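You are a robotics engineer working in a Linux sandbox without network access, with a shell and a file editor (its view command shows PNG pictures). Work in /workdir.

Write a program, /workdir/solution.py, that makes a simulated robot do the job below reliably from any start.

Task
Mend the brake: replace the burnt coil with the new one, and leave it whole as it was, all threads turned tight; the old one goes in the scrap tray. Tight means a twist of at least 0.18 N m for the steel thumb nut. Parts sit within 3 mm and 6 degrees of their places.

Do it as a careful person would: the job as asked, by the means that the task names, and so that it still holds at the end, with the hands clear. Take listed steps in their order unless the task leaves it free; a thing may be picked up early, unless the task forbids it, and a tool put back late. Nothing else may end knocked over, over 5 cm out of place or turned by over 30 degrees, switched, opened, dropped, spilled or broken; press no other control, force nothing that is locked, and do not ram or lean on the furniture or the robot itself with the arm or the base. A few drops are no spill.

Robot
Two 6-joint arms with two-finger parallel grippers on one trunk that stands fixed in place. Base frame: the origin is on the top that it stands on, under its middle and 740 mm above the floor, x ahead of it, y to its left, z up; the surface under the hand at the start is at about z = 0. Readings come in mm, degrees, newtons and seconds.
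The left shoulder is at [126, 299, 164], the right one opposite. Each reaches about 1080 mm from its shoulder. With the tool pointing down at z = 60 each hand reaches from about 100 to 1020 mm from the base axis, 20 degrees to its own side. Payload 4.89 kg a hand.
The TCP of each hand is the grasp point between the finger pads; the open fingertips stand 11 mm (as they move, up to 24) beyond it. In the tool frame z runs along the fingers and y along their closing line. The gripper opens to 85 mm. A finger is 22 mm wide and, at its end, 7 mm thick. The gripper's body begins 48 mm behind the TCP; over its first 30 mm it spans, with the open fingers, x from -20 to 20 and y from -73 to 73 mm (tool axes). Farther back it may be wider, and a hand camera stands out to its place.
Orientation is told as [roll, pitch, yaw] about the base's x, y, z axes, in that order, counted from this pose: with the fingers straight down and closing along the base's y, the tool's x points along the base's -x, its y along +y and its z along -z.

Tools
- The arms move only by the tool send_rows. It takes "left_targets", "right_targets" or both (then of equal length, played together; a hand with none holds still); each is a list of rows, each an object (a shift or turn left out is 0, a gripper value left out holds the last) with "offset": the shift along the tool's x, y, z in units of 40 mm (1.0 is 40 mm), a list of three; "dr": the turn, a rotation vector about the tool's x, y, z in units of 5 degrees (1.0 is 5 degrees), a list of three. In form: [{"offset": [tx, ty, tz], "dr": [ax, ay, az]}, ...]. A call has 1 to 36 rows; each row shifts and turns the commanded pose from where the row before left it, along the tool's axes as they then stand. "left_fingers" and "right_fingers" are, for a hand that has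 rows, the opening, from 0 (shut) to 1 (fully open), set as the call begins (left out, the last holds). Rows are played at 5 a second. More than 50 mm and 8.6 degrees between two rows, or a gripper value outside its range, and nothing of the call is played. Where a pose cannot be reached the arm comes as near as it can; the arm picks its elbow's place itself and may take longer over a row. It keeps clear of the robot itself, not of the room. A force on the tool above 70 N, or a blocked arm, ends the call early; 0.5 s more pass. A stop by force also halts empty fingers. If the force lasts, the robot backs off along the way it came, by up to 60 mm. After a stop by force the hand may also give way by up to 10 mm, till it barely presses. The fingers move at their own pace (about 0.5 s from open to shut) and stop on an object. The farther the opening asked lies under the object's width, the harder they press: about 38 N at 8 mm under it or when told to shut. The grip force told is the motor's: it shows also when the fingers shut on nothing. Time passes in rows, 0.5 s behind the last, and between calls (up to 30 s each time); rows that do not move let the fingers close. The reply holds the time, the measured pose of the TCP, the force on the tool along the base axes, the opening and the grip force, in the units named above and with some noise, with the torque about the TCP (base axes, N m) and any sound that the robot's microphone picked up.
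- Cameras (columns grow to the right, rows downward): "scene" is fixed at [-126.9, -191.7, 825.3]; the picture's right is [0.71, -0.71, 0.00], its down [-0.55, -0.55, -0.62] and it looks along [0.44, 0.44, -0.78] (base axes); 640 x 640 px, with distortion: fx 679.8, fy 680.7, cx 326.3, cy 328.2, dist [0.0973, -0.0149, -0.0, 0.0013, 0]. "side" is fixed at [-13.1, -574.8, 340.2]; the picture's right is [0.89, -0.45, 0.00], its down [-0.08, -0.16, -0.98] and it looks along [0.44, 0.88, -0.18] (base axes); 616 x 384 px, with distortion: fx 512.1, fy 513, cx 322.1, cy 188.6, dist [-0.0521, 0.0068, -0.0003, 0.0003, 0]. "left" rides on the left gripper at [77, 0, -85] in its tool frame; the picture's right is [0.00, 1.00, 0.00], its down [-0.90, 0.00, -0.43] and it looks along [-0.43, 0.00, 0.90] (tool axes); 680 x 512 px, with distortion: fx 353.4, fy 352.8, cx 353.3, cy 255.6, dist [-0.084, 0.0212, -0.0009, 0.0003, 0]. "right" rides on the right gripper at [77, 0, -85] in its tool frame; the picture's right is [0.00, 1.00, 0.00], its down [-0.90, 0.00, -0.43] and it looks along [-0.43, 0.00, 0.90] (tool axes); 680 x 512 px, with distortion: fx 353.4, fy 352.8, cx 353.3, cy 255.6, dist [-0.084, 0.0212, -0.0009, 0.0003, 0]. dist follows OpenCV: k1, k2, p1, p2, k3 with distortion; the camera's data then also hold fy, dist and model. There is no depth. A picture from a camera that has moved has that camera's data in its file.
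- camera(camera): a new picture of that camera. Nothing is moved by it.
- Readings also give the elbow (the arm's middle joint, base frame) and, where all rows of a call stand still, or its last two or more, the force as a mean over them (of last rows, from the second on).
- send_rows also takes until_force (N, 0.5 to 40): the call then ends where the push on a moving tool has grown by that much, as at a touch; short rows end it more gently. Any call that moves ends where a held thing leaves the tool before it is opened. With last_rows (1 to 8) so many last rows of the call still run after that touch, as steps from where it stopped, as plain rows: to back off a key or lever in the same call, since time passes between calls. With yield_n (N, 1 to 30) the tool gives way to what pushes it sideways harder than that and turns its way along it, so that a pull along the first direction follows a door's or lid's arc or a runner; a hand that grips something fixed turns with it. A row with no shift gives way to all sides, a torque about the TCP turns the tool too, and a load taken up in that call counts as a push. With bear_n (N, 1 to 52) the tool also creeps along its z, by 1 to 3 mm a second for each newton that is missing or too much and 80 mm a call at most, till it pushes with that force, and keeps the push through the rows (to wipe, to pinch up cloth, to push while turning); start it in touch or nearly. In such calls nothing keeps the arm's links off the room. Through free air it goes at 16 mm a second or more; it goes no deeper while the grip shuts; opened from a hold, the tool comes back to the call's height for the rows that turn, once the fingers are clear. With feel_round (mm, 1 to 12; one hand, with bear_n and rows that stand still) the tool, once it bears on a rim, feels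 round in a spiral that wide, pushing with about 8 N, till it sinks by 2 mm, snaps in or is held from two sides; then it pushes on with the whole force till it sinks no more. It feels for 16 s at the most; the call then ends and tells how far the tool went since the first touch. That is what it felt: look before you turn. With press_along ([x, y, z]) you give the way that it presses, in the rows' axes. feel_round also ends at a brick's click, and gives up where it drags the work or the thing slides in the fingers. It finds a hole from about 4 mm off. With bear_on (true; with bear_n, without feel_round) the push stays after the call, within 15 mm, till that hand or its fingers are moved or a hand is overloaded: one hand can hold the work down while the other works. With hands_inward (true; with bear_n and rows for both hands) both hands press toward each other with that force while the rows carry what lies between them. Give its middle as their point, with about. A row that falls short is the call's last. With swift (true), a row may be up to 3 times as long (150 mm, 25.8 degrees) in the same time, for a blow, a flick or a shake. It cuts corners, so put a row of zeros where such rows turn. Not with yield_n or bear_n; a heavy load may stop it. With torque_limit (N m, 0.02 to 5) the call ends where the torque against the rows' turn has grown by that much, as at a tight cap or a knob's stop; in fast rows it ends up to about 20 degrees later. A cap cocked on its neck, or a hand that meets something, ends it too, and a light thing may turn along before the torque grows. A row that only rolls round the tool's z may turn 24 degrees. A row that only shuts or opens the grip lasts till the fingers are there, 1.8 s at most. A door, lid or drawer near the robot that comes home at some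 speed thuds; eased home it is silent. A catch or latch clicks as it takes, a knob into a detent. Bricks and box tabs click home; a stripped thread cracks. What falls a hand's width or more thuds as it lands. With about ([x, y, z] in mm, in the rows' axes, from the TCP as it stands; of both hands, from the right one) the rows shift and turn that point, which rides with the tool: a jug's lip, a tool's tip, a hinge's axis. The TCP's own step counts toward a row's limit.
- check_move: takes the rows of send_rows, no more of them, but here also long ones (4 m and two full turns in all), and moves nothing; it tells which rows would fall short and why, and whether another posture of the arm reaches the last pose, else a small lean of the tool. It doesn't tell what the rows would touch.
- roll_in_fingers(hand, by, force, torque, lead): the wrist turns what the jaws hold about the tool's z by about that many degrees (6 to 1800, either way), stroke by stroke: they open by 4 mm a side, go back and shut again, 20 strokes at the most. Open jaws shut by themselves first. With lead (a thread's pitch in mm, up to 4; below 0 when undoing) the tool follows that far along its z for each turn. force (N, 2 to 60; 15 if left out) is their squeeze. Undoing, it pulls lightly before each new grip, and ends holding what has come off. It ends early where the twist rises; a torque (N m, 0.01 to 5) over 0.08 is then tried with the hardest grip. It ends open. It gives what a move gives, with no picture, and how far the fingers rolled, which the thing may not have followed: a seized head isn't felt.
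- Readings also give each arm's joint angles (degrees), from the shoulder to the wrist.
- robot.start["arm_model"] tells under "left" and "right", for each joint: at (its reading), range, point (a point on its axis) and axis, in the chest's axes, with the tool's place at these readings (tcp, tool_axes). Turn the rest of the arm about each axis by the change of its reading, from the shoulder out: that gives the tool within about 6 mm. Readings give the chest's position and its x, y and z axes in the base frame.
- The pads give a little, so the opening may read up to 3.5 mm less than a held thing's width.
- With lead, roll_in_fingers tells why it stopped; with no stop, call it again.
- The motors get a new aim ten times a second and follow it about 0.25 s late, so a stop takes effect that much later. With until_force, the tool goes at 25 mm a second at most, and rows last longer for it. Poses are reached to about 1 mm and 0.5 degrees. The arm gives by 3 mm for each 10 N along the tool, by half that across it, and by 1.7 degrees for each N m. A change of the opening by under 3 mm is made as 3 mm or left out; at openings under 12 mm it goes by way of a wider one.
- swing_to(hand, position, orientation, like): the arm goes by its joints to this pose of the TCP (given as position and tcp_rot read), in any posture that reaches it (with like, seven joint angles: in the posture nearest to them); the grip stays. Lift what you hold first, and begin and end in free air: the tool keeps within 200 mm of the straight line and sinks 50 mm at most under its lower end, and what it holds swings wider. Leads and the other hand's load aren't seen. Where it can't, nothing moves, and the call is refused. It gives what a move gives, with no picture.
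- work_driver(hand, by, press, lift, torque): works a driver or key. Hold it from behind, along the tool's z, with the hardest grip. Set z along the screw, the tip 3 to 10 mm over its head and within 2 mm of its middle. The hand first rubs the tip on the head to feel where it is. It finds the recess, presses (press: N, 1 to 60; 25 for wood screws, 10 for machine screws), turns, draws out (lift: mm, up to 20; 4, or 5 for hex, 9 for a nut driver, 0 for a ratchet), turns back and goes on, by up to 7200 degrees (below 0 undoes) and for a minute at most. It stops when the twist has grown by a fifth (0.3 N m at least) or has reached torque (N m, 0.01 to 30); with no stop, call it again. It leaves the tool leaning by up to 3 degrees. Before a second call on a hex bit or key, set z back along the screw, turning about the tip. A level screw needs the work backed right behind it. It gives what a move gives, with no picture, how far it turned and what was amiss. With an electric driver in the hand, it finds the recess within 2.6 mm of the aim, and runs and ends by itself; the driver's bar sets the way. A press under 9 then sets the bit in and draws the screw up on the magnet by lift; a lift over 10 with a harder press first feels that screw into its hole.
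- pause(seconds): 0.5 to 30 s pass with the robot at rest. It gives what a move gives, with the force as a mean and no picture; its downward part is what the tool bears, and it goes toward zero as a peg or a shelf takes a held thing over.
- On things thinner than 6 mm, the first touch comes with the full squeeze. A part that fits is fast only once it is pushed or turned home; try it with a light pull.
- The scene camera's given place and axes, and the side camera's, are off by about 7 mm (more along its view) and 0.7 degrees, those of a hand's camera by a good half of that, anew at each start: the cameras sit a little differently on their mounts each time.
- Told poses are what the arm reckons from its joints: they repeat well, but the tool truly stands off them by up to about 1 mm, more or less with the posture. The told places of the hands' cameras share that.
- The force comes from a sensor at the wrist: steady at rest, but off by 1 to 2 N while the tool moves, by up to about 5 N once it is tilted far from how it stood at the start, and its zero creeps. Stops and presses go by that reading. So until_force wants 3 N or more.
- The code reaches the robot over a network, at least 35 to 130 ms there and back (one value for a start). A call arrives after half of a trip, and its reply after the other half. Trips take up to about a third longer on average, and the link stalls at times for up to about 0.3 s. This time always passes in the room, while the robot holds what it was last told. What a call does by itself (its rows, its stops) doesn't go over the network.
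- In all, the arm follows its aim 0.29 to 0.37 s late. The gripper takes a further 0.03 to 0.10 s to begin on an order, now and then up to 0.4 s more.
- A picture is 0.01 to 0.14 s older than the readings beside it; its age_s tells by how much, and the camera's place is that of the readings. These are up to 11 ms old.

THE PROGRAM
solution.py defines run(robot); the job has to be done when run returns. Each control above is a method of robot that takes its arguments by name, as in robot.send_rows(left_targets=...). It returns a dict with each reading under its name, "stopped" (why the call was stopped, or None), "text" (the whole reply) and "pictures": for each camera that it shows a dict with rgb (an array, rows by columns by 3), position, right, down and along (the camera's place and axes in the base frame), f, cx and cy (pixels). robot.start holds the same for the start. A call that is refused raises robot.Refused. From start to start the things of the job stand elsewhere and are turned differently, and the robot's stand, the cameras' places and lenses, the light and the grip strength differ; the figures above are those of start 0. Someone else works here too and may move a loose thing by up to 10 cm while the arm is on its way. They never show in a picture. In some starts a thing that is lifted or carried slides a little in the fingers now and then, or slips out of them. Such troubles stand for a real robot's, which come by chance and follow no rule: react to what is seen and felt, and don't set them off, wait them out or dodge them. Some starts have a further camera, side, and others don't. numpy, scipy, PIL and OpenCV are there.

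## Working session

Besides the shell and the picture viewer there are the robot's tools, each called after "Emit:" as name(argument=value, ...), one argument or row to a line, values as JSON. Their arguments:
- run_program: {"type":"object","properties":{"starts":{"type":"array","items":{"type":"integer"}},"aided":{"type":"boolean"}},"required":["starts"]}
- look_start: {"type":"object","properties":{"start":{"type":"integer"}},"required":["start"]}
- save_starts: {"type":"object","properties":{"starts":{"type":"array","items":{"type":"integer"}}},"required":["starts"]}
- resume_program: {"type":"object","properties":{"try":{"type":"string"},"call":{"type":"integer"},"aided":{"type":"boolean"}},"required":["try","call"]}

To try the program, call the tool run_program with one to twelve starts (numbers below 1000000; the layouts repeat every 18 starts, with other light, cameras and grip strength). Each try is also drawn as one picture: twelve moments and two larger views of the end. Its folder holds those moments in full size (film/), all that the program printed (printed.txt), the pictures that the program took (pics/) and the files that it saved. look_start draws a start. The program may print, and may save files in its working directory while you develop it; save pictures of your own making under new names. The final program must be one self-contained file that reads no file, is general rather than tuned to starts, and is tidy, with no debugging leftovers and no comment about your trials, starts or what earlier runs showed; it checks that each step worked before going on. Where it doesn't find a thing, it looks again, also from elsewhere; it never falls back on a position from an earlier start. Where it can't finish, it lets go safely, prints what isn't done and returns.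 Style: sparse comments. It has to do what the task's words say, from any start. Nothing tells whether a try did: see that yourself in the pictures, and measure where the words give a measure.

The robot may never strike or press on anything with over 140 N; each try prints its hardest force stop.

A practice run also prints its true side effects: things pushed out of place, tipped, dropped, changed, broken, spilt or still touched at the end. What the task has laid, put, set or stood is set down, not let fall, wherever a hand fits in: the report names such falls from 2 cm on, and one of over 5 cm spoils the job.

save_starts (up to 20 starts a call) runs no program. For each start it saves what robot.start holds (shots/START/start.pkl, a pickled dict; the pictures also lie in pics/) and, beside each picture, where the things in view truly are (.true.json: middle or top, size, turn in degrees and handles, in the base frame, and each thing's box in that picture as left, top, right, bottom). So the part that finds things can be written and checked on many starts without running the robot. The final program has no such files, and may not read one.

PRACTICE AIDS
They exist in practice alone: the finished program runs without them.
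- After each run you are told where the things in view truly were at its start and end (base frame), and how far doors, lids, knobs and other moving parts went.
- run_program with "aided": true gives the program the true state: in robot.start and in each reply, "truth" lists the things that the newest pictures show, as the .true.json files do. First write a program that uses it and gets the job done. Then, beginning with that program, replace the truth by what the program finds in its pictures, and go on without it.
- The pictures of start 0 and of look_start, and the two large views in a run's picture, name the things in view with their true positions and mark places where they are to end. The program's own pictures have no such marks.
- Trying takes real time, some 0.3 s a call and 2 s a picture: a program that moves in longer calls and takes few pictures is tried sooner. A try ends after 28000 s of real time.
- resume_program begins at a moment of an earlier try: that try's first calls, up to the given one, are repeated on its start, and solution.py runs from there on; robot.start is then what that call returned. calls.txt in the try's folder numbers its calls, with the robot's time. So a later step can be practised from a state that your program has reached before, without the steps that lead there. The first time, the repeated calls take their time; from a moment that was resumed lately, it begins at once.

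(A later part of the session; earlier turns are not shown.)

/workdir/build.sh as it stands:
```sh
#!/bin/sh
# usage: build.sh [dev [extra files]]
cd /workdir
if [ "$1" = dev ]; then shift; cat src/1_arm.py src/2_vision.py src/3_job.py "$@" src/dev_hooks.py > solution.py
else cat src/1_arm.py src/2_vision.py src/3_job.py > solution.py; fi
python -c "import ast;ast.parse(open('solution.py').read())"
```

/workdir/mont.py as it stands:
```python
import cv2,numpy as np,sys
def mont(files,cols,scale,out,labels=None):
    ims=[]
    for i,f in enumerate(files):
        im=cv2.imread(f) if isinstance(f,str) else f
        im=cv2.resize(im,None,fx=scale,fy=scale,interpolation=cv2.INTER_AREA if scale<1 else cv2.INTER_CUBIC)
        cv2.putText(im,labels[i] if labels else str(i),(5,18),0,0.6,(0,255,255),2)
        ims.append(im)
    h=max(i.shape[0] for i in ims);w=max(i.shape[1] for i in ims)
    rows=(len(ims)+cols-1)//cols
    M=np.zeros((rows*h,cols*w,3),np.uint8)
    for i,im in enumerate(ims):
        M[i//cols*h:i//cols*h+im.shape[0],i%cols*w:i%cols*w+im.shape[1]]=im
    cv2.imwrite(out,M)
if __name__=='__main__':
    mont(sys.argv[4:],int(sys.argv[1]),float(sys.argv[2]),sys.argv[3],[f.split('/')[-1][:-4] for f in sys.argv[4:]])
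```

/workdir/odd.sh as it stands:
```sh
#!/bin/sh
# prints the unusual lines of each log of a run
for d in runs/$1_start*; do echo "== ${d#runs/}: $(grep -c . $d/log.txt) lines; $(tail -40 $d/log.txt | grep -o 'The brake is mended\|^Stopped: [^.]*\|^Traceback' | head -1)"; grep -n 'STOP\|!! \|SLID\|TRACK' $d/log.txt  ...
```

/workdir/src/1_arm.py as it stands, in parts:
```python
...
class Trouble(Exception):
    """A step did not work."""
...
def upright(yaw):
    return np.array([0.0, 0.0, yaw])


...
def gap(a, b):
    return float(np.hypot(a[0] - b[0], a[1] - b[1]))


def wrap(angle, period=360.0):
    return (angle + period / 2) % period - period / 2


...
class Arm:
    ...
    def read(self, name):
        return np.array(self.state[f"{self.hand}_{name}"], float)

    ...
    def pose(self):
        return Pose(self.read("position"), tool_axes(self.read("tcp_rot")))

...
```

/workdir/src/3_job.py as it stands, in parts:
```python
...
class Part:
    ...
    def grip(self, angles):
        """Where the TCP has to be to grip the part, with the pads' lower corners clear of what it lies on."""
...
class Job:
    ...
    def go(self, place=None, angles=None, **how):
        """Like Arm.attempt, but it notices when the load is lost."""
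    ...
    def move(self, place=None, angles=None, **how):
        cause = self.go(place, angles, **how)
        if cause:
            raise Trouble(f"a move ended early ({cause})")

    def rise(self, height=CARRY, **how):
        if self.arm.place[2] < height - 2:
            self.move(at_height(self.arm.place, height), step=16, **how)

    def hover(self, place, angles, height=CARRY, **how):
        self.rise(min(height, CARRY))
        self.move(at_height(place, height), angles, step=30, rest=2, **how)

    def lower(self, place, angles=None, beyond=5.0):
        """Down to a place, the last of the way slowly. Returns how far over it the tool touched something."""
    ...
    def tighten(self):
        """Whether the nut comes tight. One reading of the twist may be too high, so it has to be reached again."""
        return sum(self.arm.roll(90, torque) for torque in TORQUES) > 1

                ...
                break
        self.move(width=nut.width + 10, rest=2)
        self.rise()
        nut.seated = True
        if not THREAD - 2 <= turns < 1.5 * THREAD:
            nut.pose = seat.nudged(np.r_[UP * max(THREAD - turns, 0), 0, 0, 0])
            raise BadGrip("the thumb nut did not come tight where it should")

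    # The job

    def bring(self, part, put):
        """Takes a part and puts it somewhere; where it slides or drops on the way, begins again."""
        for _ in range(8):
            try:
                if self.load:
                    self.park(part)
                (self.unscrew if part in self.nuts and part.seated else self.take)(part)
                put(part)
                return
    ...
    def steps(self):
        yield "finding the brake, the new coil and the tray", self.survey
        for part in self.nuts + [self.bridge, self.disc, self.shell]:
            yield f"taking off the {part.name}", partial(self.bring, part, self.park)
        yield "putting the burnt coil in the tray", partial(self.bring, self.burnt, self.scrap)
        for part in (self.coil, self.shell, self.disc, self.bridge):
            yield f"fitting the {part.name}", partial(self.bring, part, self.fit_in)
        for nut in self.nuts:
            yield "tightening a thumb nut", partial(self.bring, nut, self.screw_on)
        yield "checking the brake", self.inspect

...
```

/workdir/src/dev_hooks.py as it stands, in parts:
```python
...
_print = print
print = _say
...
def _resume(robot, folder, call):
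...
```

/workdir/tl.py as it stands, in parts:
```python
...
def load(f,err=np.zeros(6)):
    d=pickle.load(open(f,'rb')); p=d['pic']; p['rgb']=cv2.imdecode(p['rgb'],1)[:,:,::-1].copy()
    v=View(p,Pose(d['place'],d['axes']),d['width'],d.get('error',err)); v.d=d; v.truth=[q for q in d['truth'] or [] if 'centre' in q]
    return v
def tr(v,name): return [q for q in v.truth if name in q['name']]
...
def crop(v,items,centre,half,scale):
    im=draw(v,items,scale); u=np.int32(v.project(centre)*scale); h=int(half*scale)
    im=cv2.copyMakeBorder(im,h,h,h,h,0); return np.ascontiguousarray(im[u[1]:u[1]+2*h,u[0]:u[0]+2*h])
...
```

Emit:
run_program(
  starts=[120,121,122,123,124,125],
  aided=true,
)

```text
start 120: the program ran to its end; ended at 860 s after 462 calls; force stops 0; side effects: none; picture: runs/030_start120/film.png
truly, at the start (base frame, mm): spool brake body middle [225.0, 150.0, 43.0], turned -90.0 degrees; new coil middle [293.0, 265.0, 15.0], turned -77.0 degrees; steel coil shell middle [225.0, 150.0, 37.0], turned -90.0 degrees; lined brake disc middle [225.0, 150.0, 60.0], turned -90.0 degrees; orange brake bridge middle [225.0, 150.0, 73.0], turned -90.0 degrees; steel thumb nut middle [225.0, 205.0, 86.0], turned -90.0 degrees; steel thumb nut middle [225.0, 95.0, 86.0], turned -90.0 degrees; scrap tray top [345.0, -58.0, 4.0], turned -90.0 degrees; leaflet middle [614.0, 47.0, 133.0], turned -82.0 degrees; scrap tray middle [345.0, -58.0, 14.0], turned -90.0 degrees
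truly, at the end (base frame, mm): spool brake body middle [225.0, 150.0, 43.0], turned -90.0 degrees; new coil middle [225.0, 150.0, 35.0], turned -76.0 degrees; steel coil shell middle [224.0, 150.0, 37.0], turned -90.0 degrees; lined brake disc middle [225.0, 150.0, 60.0], turned -90.0 degrees; orange brake bridge middle [225.0, 150.0, 73.0], turned -90.0 degrees; steel thumb nut middle [225.0, 205.0, 86.0], turned 72.0 degrees; steel thumb nut middle [225.0, 95.0, 86.0], turned 34.0 degrees; burnt coil middle [347.0, -59.0, 19.0], turned -90.0 degrees; scrap tray top [345.0, -58.0, 4.0], turned -90.0 degrees; scrap tray middle [345.0, -58.0, 14.0], turned -90.0 degrees; leaflet middle [614.0, 47.0, 133.0], turned -82.0 degrees

start 121: the program ran to its end; ended at 947 s after 640 calls; force stops 0; side effects: none; picture: runs/030_start121/film.png
truly, at the start (base frame, mm): spool brake body middle [125.0, 50.0, 43.0], turned -90.0 degrees; new coil middle [116.0, 256.0, 15.0], turned 14.0 degrees; steel coil shell middle [125.0, 50.0, 37.0], turned -90.0 degrees; lined brake disc middle [125.0, 50.0, 60.0], turned -90.0 degrees; orange brake bridge middle [125.0, 50.0, 73.0], turned -90.0 degrees; steel thumb nut middle [125.0, 105.0, 86.0], turned -90.0 degrees; steel thumb nut middle [125.0, -5.0, 86.0], turned -90.0 degrees; scrap tray top [129.0, -256.0, 4.0], turned -80.0 degrees; leaflet middle [462.0, 103.0, 133.0], turned -81.0 degrees
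truly, at the end (base frame, mm): spool brake body middle [125.0, 50.0, 43.0], turned -90.0 degrees; new coil middle [125.0, 50.0, 35.0], turned -31.0 degrees; steel coil shell middle [125.0, 50.0, 37.0], turned -90.0 degrees; lined brake disc middle [125.0, 50.0, 60.0], turned -90.0 degrees; orange brake bridge middle [125.0, 50.0, 73.0], turned -90.0 degrees; steel thumb nut middle [125.0, 105.0, 86.0], turned 30.0 degrees; steel thumb nut middle [125.0, -5.0, 86.0], turned -23.0 degrees; burnt coil middle [123.0, -253.0, 19.0], turned 92.0 degrees; scrap tray top [129.0, -256.0, 4.0], turned -80.0 degrees; scrap tray middle [129.0, -256.0, 14.0], turned -80.0 degrees; leaflet middle [462.0, 103.0, 133.0], turned -81.0 degrees

start 122: the program ran to its end; ended at 1010 s after 702 calls; force stops 0; side effects: none; picture: runs/030_start122/film.png
truly, at the start (base frame, mm): spool brake body middle [275.0, 200.0, 43.0], turned -90.0 degrees; new coil middle [226.0, 430.0, 15.0], turned 80.0 degrees; steel coil shell middle [275.0, 200.0, 37.0], turned -90.0 degrees; lined brake disc middle [275.0, 200.0, 60.0], turned -90.0 degrees; orange brake bridge middle [275.0, 200.0, 73.0], turned -90.0 degrees; steel thumb nut middle [275.0, 255.0, 86.0], turned -90.0 degrees; steel thumb nut middle [275.0, 145.0, 86.0], turned -90.0 degrees; scrap tray top [264.0, -54.0, 4.0], turned -83.0 degrees; scrap tray middle [264.0, -54.0, 14.0], turned -83.0 degrees; leaflet middle [659.0, 115.0, 133.0], turned -92.0 degrees
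truly, at the end (base frame, mm): spool brake body middle [275.0, 200.0, 43.0], turned -90.0 degrees; new coil middle [275.0, 200.0, 35.0], turned 126.0 degrees; steel coil shell middle [275.0, 200.0, 37.0], turned -165.0 degrees; lined brake disc middle [275.0, 200.0, 60.0], turned -90.0 degrees; orange brake bridge middle [275.0, 200.0, 73.0], turned -90.0 degrees; steel thumb nut middle [275.0, 255.0, 86.0], turned -77.0 degrees; steel thumb nut middle [275.0, 145.0, 86.0], turned 36.0 degrees; burnt coil middle [264.0, -53.0, 19.0], turned -172.0 degrees; scrap tray top [264.0, -54.0, 4.0], turned -83.0 degrees; scrap tray middle [264.0, -54.0, 14.0], turned -83.0 degrees; leaflet middle [659.0, 115.0, 133.0], turned -92.0 degrees

start 123: the program ran to its end; ended at 943 s after 506 calls; force stops 0; side effects: none; picture: runs/030_start123/film.png
truly, at the start (base frame, mm): spool brake body middle [275.0, 200.0, 43.0], turned -90.0 degrees; new coil middle [161.0, 266.0, 15.0], turned -70.0 degrees; steel coil shell middle [275.0, 200.0, 37.0], turned -90.0 degrees; lined brake disc middle [275.0, 200.0, 60.0], turned -90.0 degrees; orange brake bridge middle [275.0, 200.0, 73.0], turned -90.0 degrees; steel thumb nut middle [275.0, 255.0, 86.0], turned -90.0 degrees; steel thumb nut middle [275.0, 145.0, 86.0], turned -90.0 degrees; scrap tray top [276.0, -56.0, 4.0], turned -83.0 degrees; leaflet middle [620.0, 87.0, 133.0], turned -84.0 degrees; scrap tray middle [276.0, -56.0, 14.0], turned -83.0 degrees
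truly, at the end (base frame, mm): spool brake body middle [275.0, 200.0, 43.0], turned -90.0 degrees; new coil middle [275.0, 200.0, 35.0], turned -104.0 degrees; steel coil shell middle [276.0, 201.0, 37.0], turned -90.0 degrees; lined brake disc middle [275.0, 200.0, 60.0], turned -90.0 degrees; orange brake bridge middle [274.0, 200.0, 73.0], turned -90.0 degrees; steel thumb nut middle [275.0, 255.0, 86.0], turned 10.0 degrees; steel thumb nut middle [275.0, 145.0, 86.0], turned 16.0 degrees; burnt coil middle [278.0, -58.0, 19.0], turned -83.0 degrees; scrap tray top [276.0, -56.0, 4.0], turned -83.0 degrees; scrap tray middle [276.0, -56.0, 14.0], turned -83.0 degrees; leaflet middle [620.0, 87.0, 133.0], turned -84.0 degrees

start 124: the program ran to its end; ended at 948 s after 496 calls; force stops 0; side effects: none; picture: runs/030_start124/film.png
truly, at the start (base frame, mm): spool brake body middle [225.0, 150.0, 43.0], turned -90.0 degrees; new coil middle [205.0, 427.0, 15.0], turned -94.0 degrees; steel coil shell middle [225.0, 150.0, 37.0], turned -90.0 degrees; lined brake disc middle [225.0, 150.0, 60.0], turned -90.0 degrees; orange brake bridge middle [225.0, 150.0, 73.0], turned -90.0 degrees; steel thumb nut middle [225.0, 205.0, 86.0], turned -90.0 degrees; steel thumb nut middle [225.0, 95.0, 86.0], turned -90.0 degrees; scrap tray top [156.0, -154.0, 4.0], turned -62.0 degrees; leaflet middle [572.0, 181.0, 133.0], turned -85.0 degrees
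truly, at the end (base frame, mm): spool brake body middle [225.0, 150.0, 43.0], turned -90.0 degrees; new coil middle [226.0, 150.0, 35.0], turned -138.0 degrees; steel coil shell middle [226.0, 151.0, 37.0], turned -90.0 degrees; lined brake disc middle [225.0, 150.0, 60.0], turned -90.0 degrees; orange brake bridge middle [226.0, 150.0, 73.0], turned -90.0 degrees; steel thumb nut middle [225.0, 205.0, 86.0], turned 8.0 degrees; steel thumb nut middle [225.0, 95.0, 86.0], turned 34.0 degrees; burnt coil middle [158.0, -157.0, 19.0], turned -107.0 degrees; scrap tray top [156.0, -154.0, 4.0], turned -62.0 degrees; scrap tray middle [156.0, -154.0, 14.0], turned -62.0 degrees; leaflet middle [572.0, 181.0, 133.0], turned -85.0 degrees

start 125: the program ran to its end; ended at 871 s after 461 calls; force stops 0; side effects: none; picture: runs/030_start125/film.png
truly, at the start (base frame, mm): spool brake body middle [225.0, 150.0, 43.0], turned -90.0 degrees; new coil middle [370.0, 184.0, 15.0], turned 103.0 degrees; steel coil shell middle [225.0, 150.0, 37.0], turned -90.0 degrees; lined brake disc middle [225.0, 150.0, 60.0], turned -90.0 degrees; orange brake bridge middle [225.0, 150.0, 73.0], turned -90.0 degrees; steel thumb nut middle [225.0, 205.0, 86.0], turned -90.0 degrees; steel thumb nut middle [225.0, 95.0, 86.0], turned -90.0 degrees; scrap tray top [173.0, -128.0, 4.0], turned -91.0 degrees; leaflet middle [532.0, 193.0, 133.0], turned -90.0 degrees; scrap tray middle [173.0, -128.0, 14.0], turned -91.0 degrees
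truly, at the end (base frame, mm): spool brake body middle [225.0, 150.0, 43.0], turned -90.0 degrees; new coil middle [225.0, 149.0, 35.0], turned 58.0 degrees; steel coil shell middle [225.0, 149.0, 37.0], turned -90.0 degrees; lined brake disc middle [225.0, 150.0, 60.0], turned -90.0 degrees; orange brake bridge middle [225.0, 149.0, 73.0], turned -90.0 degrees; steel thumb nut middle [225.0, 205.0, 86.0], turned 39.0 degrees; steel thumb nut middle [225.0, 95.0, 86.0], turned 33.0 degrees; burnt coil middle [174.0, -130.0, 19.0], turned -89.0 degrees; scrap tray top [173.0, -128.0, 4.0], turned -91.0 degrees; scrap tray middle [173.0, -128.0, 14.0], turned -91.0 degrees; leaflet middle [532.0, 193.0, 133.0], turned -90.0 degrees
```

```bash
cd /workdir && for d in runs/030_start*; do echo "== $d: moved $(grep -c MOVED $d/log.txt) tracked $(grep -c TRACK $d/log.txt) $(grep -o 'SPARE.*' $d/log.txt | tr '\n' ' ') $(grep -o 'The brake is mended\|^Stopped: [^.]*\|^Traceback' $d/log.txt)"; done; grep -n 'MOVED\|sight\|TRACK\|!! \|SLID\|FALLEN' runs/030_start122/log.txt | cut -c1-150 | head -60
```

```text
== runs/030_start120: moved 7 tracked 0 SPARE 11 deg at 41 N SPARE 0 deg at 41 N  The brake is mended
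== runs/030_start121: moved 7 tracked 1 SPARE 11 deg at 32 N SPARE 0 deg at 32 N  The brake is mended
== runs/030_start122: moved 7 tracked 2 SPARE 11 deg at 38 N SPARE 1 deg at 37 N  The brake is mended
== runs/030_start123: moved 7 tracked 0 SPARE 12 deg at 38 N SPARE 0 deg at 38 N  The brake is mended
== runs/030_start124: moved 7 tracked 0 SPARE 12 deg at 42 N SPARE 1 deg at 42 N  The brake is mended
== runs/030_start125: moved 7 tracked 0 SPARE 12 deg at 42 N SPARE 1 deg at 42 N  The brake is mended
2:  sight p7 True [224.94 429.25  -0.31]
33:  MOVED tray [ 20.18 -57.33   0.  ]
37:  MOVED new coil [54.12 81.54  0.  ]
38:  sight p25 True [224.51 429.81  -0.31]
39:  sight p26 True [224.52 429.51  -0.31]
47:  MOVED coil shell [ 17.55 -59.14   0.  ]
48:  sight p29 True [449.12 141.43  -0.31]
49:  sight p30 True [449.32 141.11  -0.31]
52:  FALLEN p31+6 [449.32 141.11] ['0.81@[512 123  16]']
53:  TRACK p36 [511.77 122.68  16.42] tilt 0 true ('steel coil shell', [513.0, 123.0, 17.0], 0)
54:  sight p37 True [512.01 122.8   -0.31]
60:  MOVED brake disc [ 74.04 -11.22   0.  ]
61:  sight p40 True [379.43  81.02  -0.31]
62:  sight p41 True [379.91  81.    -0.31]
68:  MOVED bridge [-48.4   82.28   0.  ]
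69:  sight p44 True [408.7  240.71  -0.31]
70:  sight p45 True [408.59 240.81  -0.31]
76:  MOVED thumb nut [74.53 43.43  0.  ]
77:  sight p48 False [444.33 243.89  -0.31]
79:  FALLEN p49+6 [444.33 243.89] ['0.88@[369 200  11]', '0.59@[379 150  11]']
80:  TRACK p54 [369.29 200.39   8.14] tilt 0 true ('steel thumb nut', [370.0, 201.0, 8.0], 0)
81:  sight p55 True [369.45 200.2   -0.31]
87:  MOVED thumb nut [-16.8   63.78   0.  ]
88:  sight p58 True [379.18 149.49  -0.31]
89:  sight p59 True [379.07 149.94  -0.31]
```

```bash
cd /workdir
sed -n 46,58p runs/030_start122/log.txt | cut -c1-140; python - <<'E'
import cv2,glob,json
for s in (3,12,9):
    print(s,[ (q['name'],q.get('box')) for q in json.load(open(glob.glob(f'shots/{s}/pics/*scene.true.json')[0])) if 'leaf' in q['name']] if glob.glob(f'shots/{s}/pics/*scene.true.json') else glob.glob(f'shots/{s}/*/*'))
E
ls v | head -40
```

```text
take coil shell call 441 t 483 pic 29
  MOVED coil shell [ 17.55 -59.14   0.  ]
  sight p29 True [449.12 141.43  -0.31]
  sight p30 True [449.32 141.11  -0.31]
  lower [449.32 141.11  29.22] -> 19.58 F [-0.9 -0.2  2.1]
stand_up coil shell call 451 t 497 pic 31
  FALLEN p31+6 [449.32 141.11] ['0.81@[512 123  16]']
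  TRACK p36 [511.77 122.68  16.42] tilt 0 true ('steel coil shell', [513.0, 123.0, 17.0], 0)
  sight p37 True [512.01 122.8   -0.31]
  lower [512.01 122.8   29.22] -> None F [-0.3 -0.7  0.8]
  study_grip p38 True w 56.4 held [-0.21  0.   29.31] angles [  0.   0. -60.]
fit_in coil shell call 479 t 536 pic 39
  lower [274.15 199.82  49.05] -> 0.05 F [-0.4  0.3 -0.2]
a.png
b.png
disc.pngTraceback (most recent call last):
  File "<stdin>", line 3, in <module>
TypeError: string indices must be integers, not 'str'
```

```bash
cd /workdir && python - <<'E'
import cv2,glob,json,numpy as np
t=json.load(open(glob.glob('shots/13/pics/*scene.true.json')[0])); print(type(t),list(t)[:5])
things=t['things'] if 'things' in t else next(v for v in t.values() if isinstance(v,list))
for s in range(18):
    for cam in ('scene',):
        t=json.load(open(glob.glob(f'shots/{s}/pics/*{cam}.true.json')[0])); things=next(v for v in t.values() if isinstance(v,list))
        print(s,[q.get('box') for q in things if 'leaf' in q['name']],end='; ')
E
```

```text
<class 'dict'> ['time_s', 'things']
0 [[357, 96, 661, 465]]; 1 [[356, 120, 602, 354]]; 2 [[-7, 405, 315, 641]]; 3 [[359, 93, 602, 431]]; 4 [[381, 112, 577, 411]]; 5 [[400, 217, 659, 530]]; 6 [[355, 83, 617, 375]]; 7 [[448, 200, 661, 597]]; 8 [[332, 89, 581, 394]]; 9 [[-5, 380, 371, 661]]; 10 [[475, 180, 657, 551]]; 11 [[76, 216, 306, 436]]; 12 [[-7, 333, 316, 663]]; 13 [[203, 271, 344, 399]]; 14 [[-10, 451, 344, 665]]; 15 [[369, 128, 644, 438]]; 16 [[262, 167, 395, 278]]; 17 [[512, 241, 658, 549]]; 
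```

```bash
cd /workdir && python - <<'E'
import cv2,glob
ims=[]
for s,(l,t,r,b) in ((4,(381,112,577,411)),(8,(332,89,581,394))):
    im=cv2.imread(glob.glob(f'shots/{s}/pics/*scene.png')[0])[t:b,l:r]; ims.append(cv2.resize(im,(int((r-l)*750/(b-t)),750),interpolation=cv2.INTER_CUBIC))
import numpy as np
cv2.imwrite('v/a.png',np.hstack(ims))
E
```

```text
(no output)
```

View /workdir/v/a.png

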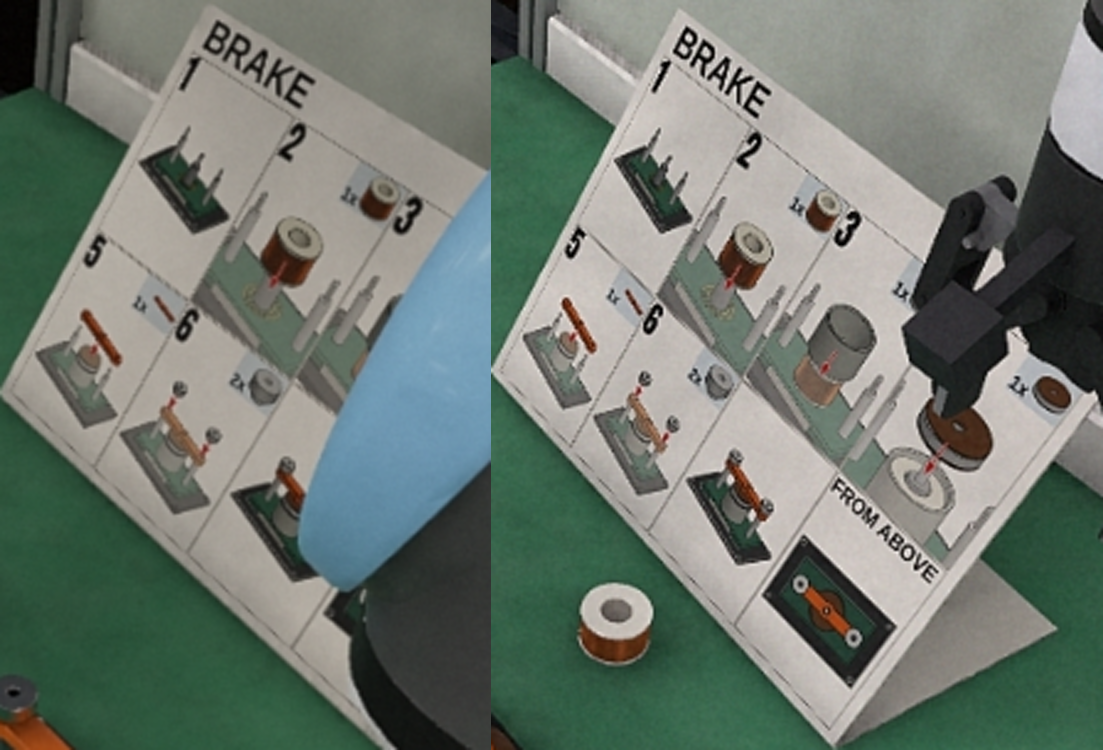

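```bash
cd /workdir && grep -n "^take thumb\|^screw_on\|^T.* take\|inspect" runs/030_start120/log.txt; C=$(grep -o "take thumb nut call [0-9]*" runs/030_start120/log.txt | tail -1 | awk '{print $NF}'); echo $C; cat > src/x.py <<E


def run(robot):
    job = _resume(robot, '030_start120', $C); arm = job.arm
    def yaw(nut):
        return min((q for q in robot.camera(camera='right')['truth'] if 'thumb' in q['name'] and 'centre' in q), key=lambda q: gap(q['centre'], nut.pose.place))['yaw']
    def spare(k):
        nut = job.nuts[k]; home = nut.grip(upright(0))
        job.hover(home, upright(arm.heading + 20), width=36); job.lower(home, beyond=0); y0 = yaw(nut)
        job.go(width=0, rest=3)
        job.go(angles=upright(arm.yaw - 40), turn=4)
        y1 = yaw(nut); _print(f'nut {k}: {y0} -> {y1}', end='; ')
        job.go(width=36, rest=2); job.rise()
    def wait():
        for _ in range(6): robot.pause(seconds=30)
        _print('wait', end='; ')
    wait(); spare(0); wait(); spare(0)
    job.bring(job.nuts[1], job.screw_on); _print('second on', end='; ')
    spare(1); spare(0); spare(1); spare(0); wait(); spare(1); spare(0)
E
./build.sh dev src/x.py
```

```text
70:take thumb nut call 309 t 512 pic 40
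76:screw_on thumb nut call 323 t 530 pic 43
78:T take thumb nut call 364 t 657 pic 44
84:screw_on thumb nut call 378 t 676 pic 47
86:T inspect  call 420 t 803 pic 48
364
```

Emit:
resume_program(
  try="030_start120",
  call=364,
  aided=true,
)

```text
start 120: the program ran to its end; ended at 1463 s after 149 calls; force stops 0; side effects: none; picture: runs/031_start120/film.png
truly, at the start (base frame, mm): spool brake body middle [225.0, 150.0, 43.0], turned -90.0 degrees; new coil middle [293.0, 265.0, 15.0], turned -77.0 degrees; steel coil shell middle [225.0, 150.0, 37.0], turned -90.0 degrees; lined brake disc middle [225.0, 150.0, 60.0], turned -90.0 degrees; orange brake bridge middle [225.0, 150.0, 73.0], turned -90.0 degrees; steel thumb nut middle [225.0, 205.0, 86.0], turned -90.0 degrees; steel thumb nut middle [225.0, 95.0, 86.0], turned -90.0 degrees; scrap tray top [345.0, -58.0, 4.0], turned -90.0 degrees; leaflet middle [614.0, 47.0, 133.0], turned -82.0 degrees; scrap tray middle [345.0, -58.0, 14.0], turned -90.0 degrees
truly, at the end (base frame, mm): spool brake body middle [225.0, 150.0, 43.0], turned -90.0 degrees; new coil middle [225.0, 150.0, 35.0], turned -76.0 degrees; steel coil shell middle [224.0, 150.0, 37.0], turned -90.0 degrees; lined brake disc middle [225.0, 150.0, 60.0], turned -90.0 degrees; orange brake bridge middle [225.0, 150.0, 73.0], turned -90.0 degrees; steel thumb nut middle [225.0, 205.0, 86.0], turned 71.0 degrees; steel thumb nut middle [225.0, 95.0, 86.0], turned 34.0 degrees; burnt coil middle [347.0, -59.0, 19.0], turned -90.0 degrees; scrap tray top [345.0, -58.0, 4.0], turned -90.0 degrees; scrap tray middle [345.0, -58.0, 14.0], turned -90.0 degrees; leaflet middle [614.0, 47.0, 133.0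], turned -82.0 degrees
wait; nut 0: 83.0 -> 82.0; wait; nut 0: 82.0 -> 82.0; second on; nut 1: 35.0 -> 35.0; nut 0: 82.0 -> 71.0; nut 1: 35.0 -> 34.0; nut 0: 71.0 -> 71.0; wait; nut 1: 34.0 -> 34.0; nut 0: 71.0 -> 71.0;
```

```bash
cd /workdir && python - <<'E'
p='src/3_job.py'; s=open(p).read()
assert 'def retighten' not in s
s=s.replace('''    # The job

''','''    def retighten(self, nut):
        """Tightens a seated nut once more, as tightening one nut can slacken the other."""
        home = nut.grip(upright(0))
        for _ in range(3):
            self.hover(home, upright(self.arm.heading), width=nut.width + 10)
            tight = self.lower(home, beyond=0) is None and self.tighten()
            self.move(width=nut.width + 10, rest=2)
            self.rise()
            if tight:
                return
        raise Trouble("the thumb nut did not come tight")

    # The job

''')
s=s.replace('''            yield "tightening a thumb nut", partial(self.bring, nut, self.screw_on)
''','''            yield "screwing on a thumb nut", partial(self.bring, nut, self.screw_on)
        for nut in self.nuts:
            yield "tightening a thumb nut", partial(self.retighten, nut)
''')
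open(p,'w').write(s)
E
cat > src/x_spare.py <<'E'


_inspect = Job.inspect
def inspect(self):
    _inspect(self)
    for nut in self.nuts:
        c = nut.pose.place; home = nut.grip(upright(0))
        def yaw():
            return min((q for q in self.robot.camera(camera='right')['truth'] if 'thumb' in q['name'] and 'centre' in q), key=lambda q: gap(q['centre'], c))['yaw']
        self.hover(home, upright(self.arm.heading + 20), width=36); self.lower(home, beyond=0); y0 = yaw()
        self.go(width=0, rest=3); grip = float(self.arm.read('grip_force'))
        self.go(angles=upright(self.arm.yaw - 40), turn=4)
        print(f'  SPARE {wrap(y0 - yaw()):.0f} deg at {grip:.0f} N')
        self.go(width=36, rest=2); self.rise()
Job.inspect = inspect
E
./build.sh dev src/x_spare.py; grep -n "retighten\|def tighten\|TORQUES" src/3_job.py
```

```text
10:TORQUES = (0.3, 0.3, 0.3, 0.23)
609:    def tighten(self):
611:        return sum(self.arm.roll(90, torque) for torque in TORQUES) > 1
635:    def retighten(self, nut):
683:            yield "tightening a thumb nut", partial(self.retighten, nut)
```

Emit:
run_program(
  starts=[126,127,136,139],
  aided=true,
)

```text
start 126: the program ran to its end; ended at 1019 s after 466 calls; force stops 0; side effects: none; picture: runs/032_start126/film.png
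truly, at the start (base frame, mm): spool brake body middle [225.0, 200.0, 43.0], turned -90.0 degrees; new coil middle [303.0, 309.0, 15.0], turned -17.0 degrees; steel coil shell middle [225.0, 200.0, 37.0], turned -90.0 degrees; lined brake disc middle [225.0, 200.0, 60.0], turned -90.0 degrees; orange brake bridge middle [225.0, 200.0, 73.0], turned -90.0 degrees; steel thumb nut middle [225.0, 255.0, 86.0], turned -90.0 degrees; steel thumb nut middle [225.0, 145.0, 86.0], turned -90.0 degrees; scrap tray top [209.0, -18.0, 4.0], turned -94.0 degrees; leaflet middle [513.0, 74.0, 133.0], turned -96.0 degrees; scrap tray middle [209.0, -18.0, 14.0], turned -94.0 degrees
truly, at the end (base frame, mm): spool brake body middle [225.0, 200.0, 43.0], turned -90.0 degrees; new coil middle [225.0, 200.0, 35.0], turned -2.0 degrees; steel coil shell middle [226.0, 201.0, 37.0], turned -90.0 degrees; lined brake disc middle [225.0, 200.0, 60.0], turned -90.0 degrees; orange brake bridge middle [226.0, 201.0, 73.0], turned -90.0 degrees; steel thumb nut middle [225.0, 255.0, 86.0], turned 73.0 degrees; steel thumb nut middle [225.0, 145.0, 86.0], turned 39.0 degrees; burnt coil middle [212.0, -20.0, 19.0], turned -94.0 degrees; scrap tray top [209.0, -18.0, 4.0], turned -94.0 degrees; scrap tray middle [209.0, -18.0, 14.0], turned -94.0 degrees; leaflet middle [513.0, 74.0, 133.0], turned -96.0 degrees

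start 127: the program ran to its end; ended at 988 s after 454 calls; force stops 0; side effects: none; picture: runs/032_start127/film.png
truly, at the start (base frame, mm): spool brake body middle [175.0, 100.0, 43.0], turned -90.0 degrees; new coil middle [110.0, 241.0, 15.0], turned -40.0 degrees; steel coil shell middle [175.0, 100.0, 37.0], turned -90.0 degrees; lined brake disc middle [175.0, 100.0, 60.0], turned -90.0 degrees; orange brake bridge middle [175.0, 100.0, 73.0], turned -90.0 degrees; steel thumb nut middle [175.0, 155.0, 86.0], turned -90.0 degrees; steel thumb nut middle [175.0, 45.0, 86.0], turned -90.0 degrees; scrap tray top [177.0, -201.0, 4.0], turned -113.0 degrees; leaflet middle [523.0, 187.0, 133.0], turned -81.0 degrees
truly, at the end (base frame, mm): spool brake body middle [175.0, 100.0, 43.0], turned -90.0 degrees; new coil middle [175.0, 100.0, 35.0], turned -55.0 degrees; steel coil shell middle [175.0, 99.0, 37.0], turned -90.0 degrees; lined brake disc middle [175.0, 100.0, 60.0], turned -85.0 degrees; orange brake bridge middle [175.0, 99.0, 73.0], turned -90.0 degrees; steel thumb nut middle [175.0, 155.0, 86.0], turned 29.0 degrees; steel thumb nut middle [175.0, 45.0, 86.0], turned 39.0 degrees; burnt coil middle [180.0, -199.0, 19.0], turned -67.0 degrees; scrap tray top [177.0, -201.0, 4.0], turned -113.0 degrees; scrap tray middle [177.0, -201.0, 14.0], turned -113.0 degrees; leaflet middle [523.0, 187.0, 133.0], turned -81.0 degrees

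start 136: the program ran to its end; ended at 1009 s after 468 calls; force stops 0; side effects: none; picture: runs/032_start136/film.png
truly, at the start (base frame, mm): spool brake body middle [175.0, 100.0, 43.0], turned -90.0 degrees; new coil middle [299.0, 178.0, 15.0], turned -12.0 degrees; steel coil shell middle [175.0, 100.0, 37.0], turned -90.0 degrees; lined brake disc middle [175.0, 100.0, 60.0], turned -90.0 degrees; orange brake bridge middle [175.0, 100.0, 73.0], turned -90.0 degrees; steel thumb nut middle [175.0, 155.0, 86.0], turned -90.0 degrees; steel thumb nut middle [175.0, 45.0, 86.0], turned -90.0 degrees; scrap tray top [257.0, -73.0, 4.0], turned -53.0 degrees; leaflet middle [570.0, -16.0, 133.0], turned -82.0 degrees; scrap tray middle [257.0, -73.0, 14.0], turned -53.0 degrees
truly, at the end (base frame, mm): spool brake body middle [175.0, 100.0, 43.0], turned -90.0 degrees; new coil middle [175.0, 100.0, 35.0], turned 3.0 degrees; steel coil shell middle [175.0, 101.0, 37.0], turned -91.0 degrees; lined brake disc middle [175.0, 100.0, 60.0], turned -90.0 degrees; orange brake bridge middle [175.0, 101.0, 73.0], turned -90.0 degrees; steel thumb nut middle [175.0, 155.0, 86.0], turned 45.0 degrees; steel thumb nut middle [175.0, 45.0, 86.0], turned 39.0 degrees; burnt coil middle [257.0, -73.0, 19.0], turned -99.0 degrees; scrap tray top [257.0, -73.0, 4.0], turned -53.0 degrees; scrap tray middle [257.0, -73.0, 14.0], turned -53.0 degrees; leaflet middle [570.0, -16.0, 133.0], turned -82.0 degrees

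start 139: the program ran to its end; ended at 964 s after 487 calls; force stops 0; side effects: none; picture: runs/032_start139/film.png
truly, at the start (base frame, mm): spool brake body middle [125.0, 50.0, 43.0], turned -90.0 degrees; new coil middle [116.0, 256.0, 15.0], turned 14.0 degrees; steel coil shell middle [125.0, 50.0, 37.0], turned -90.0 degrees; lined brake disc middle [125.0, 50.0, 60.0], turned -90.0 degrees; orange brake bridge middle [125.0, 50.0, 73.0], turned -90.0 degrees; steel thumb nut middle [125.0, 105.0, 86.0], turned -90.0 degrees; steel thumb nut middle [125.0, -5.0, 86.0], turned -90.0 degrees; scrap tray top [129.0, -256.0, 4.0], turned -80.0 degrees; leaflet middle [462.0, 103.0, 133.0], turned -81.0 degrees
truly, at the end (base frame, mm): spool brake body middle [125.0, 50.0, 43.0], turned -90.0 degrees; new coil middle [125.0, 49.0, 35.0], turned -31.0 degrees; steel coil shell middle [125.0, 50.0, 37.0], turned -90.0 degrees; lined brake disc middle [125.0, 50.0, 60.0], turned -90.0 degrees; orange brake bridge middle [125.0, 51.0, 73.0], turned -90.0 degrees; steel thumb nut middle [125.0, 105.0, 86.0], turned 29.0 degrees; steel thumb nut middle [125.0, -5.0, 86.0], turned 40.0 degrees; burnt coil middle [130.0, -245.0, 19.0], turned 97.0 degrees; scrap tray top [129.0, -256.0, 4.0], turned -80.0 degrees; scrap tray middle [129.0, -256.0, 14.0], turned -80.0 degrees; leaflet middle [462.0, 103.0, 133.0], turned -81.0 degrees
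```

```bash
cd /workdir && for d in runs/032_start*; do echo "== $d: $(grep -c roll_in $d/calls.txt) rolls $(grep -o 'SPARE.*' $d/log.txt | tr '\n' ' ') $(grep -o 'The brake is mended\|^Stopped: [^.]*\|^Traceback' $d/log.txt)"; done; ./odd.sh 032 5 | grep -v ==
```

```text
== runs/032_start126: 16 rolls SPARE 1 deg at 36 N SPARE 0 deg at 36 N  The brake is mended
== runs/032_start127: 16 rolls SPARE 0 deg at 32 N SPARE 0 deg at 32 N  The brake is mended
== runs/032_start136: 16 rolls SPARE 1 deg at 35 N SPARE 0 deg at 36 N  The brake is mended
== runs/032_start139: 16 rolls SPARE 1 deg at 39 N SPARE 1 deg at 38 N  The brake is mended
13:  past p13 SLID [ 0.15  0.   -1.75] pitch -1.0
```

```bash
cd /workdir && ./build.sh && cp solution.py final_v2.py && grep -c "_say\|pickle\|truth" solution.py; python - <<'E'
from tl import *
ims=[]
for R in ('032_start126','032_start127'):
    for f in sorted(glob.glob(f'runs/{R}/p0[0-3]*.pkl')):
        v=load(f); q=tr(v,'new coil')
        if v.d['who']=='take' and q and q[0]['centre'][2]<20 and gap(q[0]['centre'],v.tool.place)<15:
            ims.append(crop(v,[],q[0]['centre'],90,2)); break
    for f in sorted(glob.glob(f'runs/{R}/p0[0-3]*.pkl')):
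        v=load(f); q=tr(v,'burnt')
        if v.d['who']=='in_tray' and q: ims.append(crop(v,[],q[0]['centre'],90,2)); break
cv2.imwrite('v/a.png',np.hstack(ims))
E
```

```text
0
```

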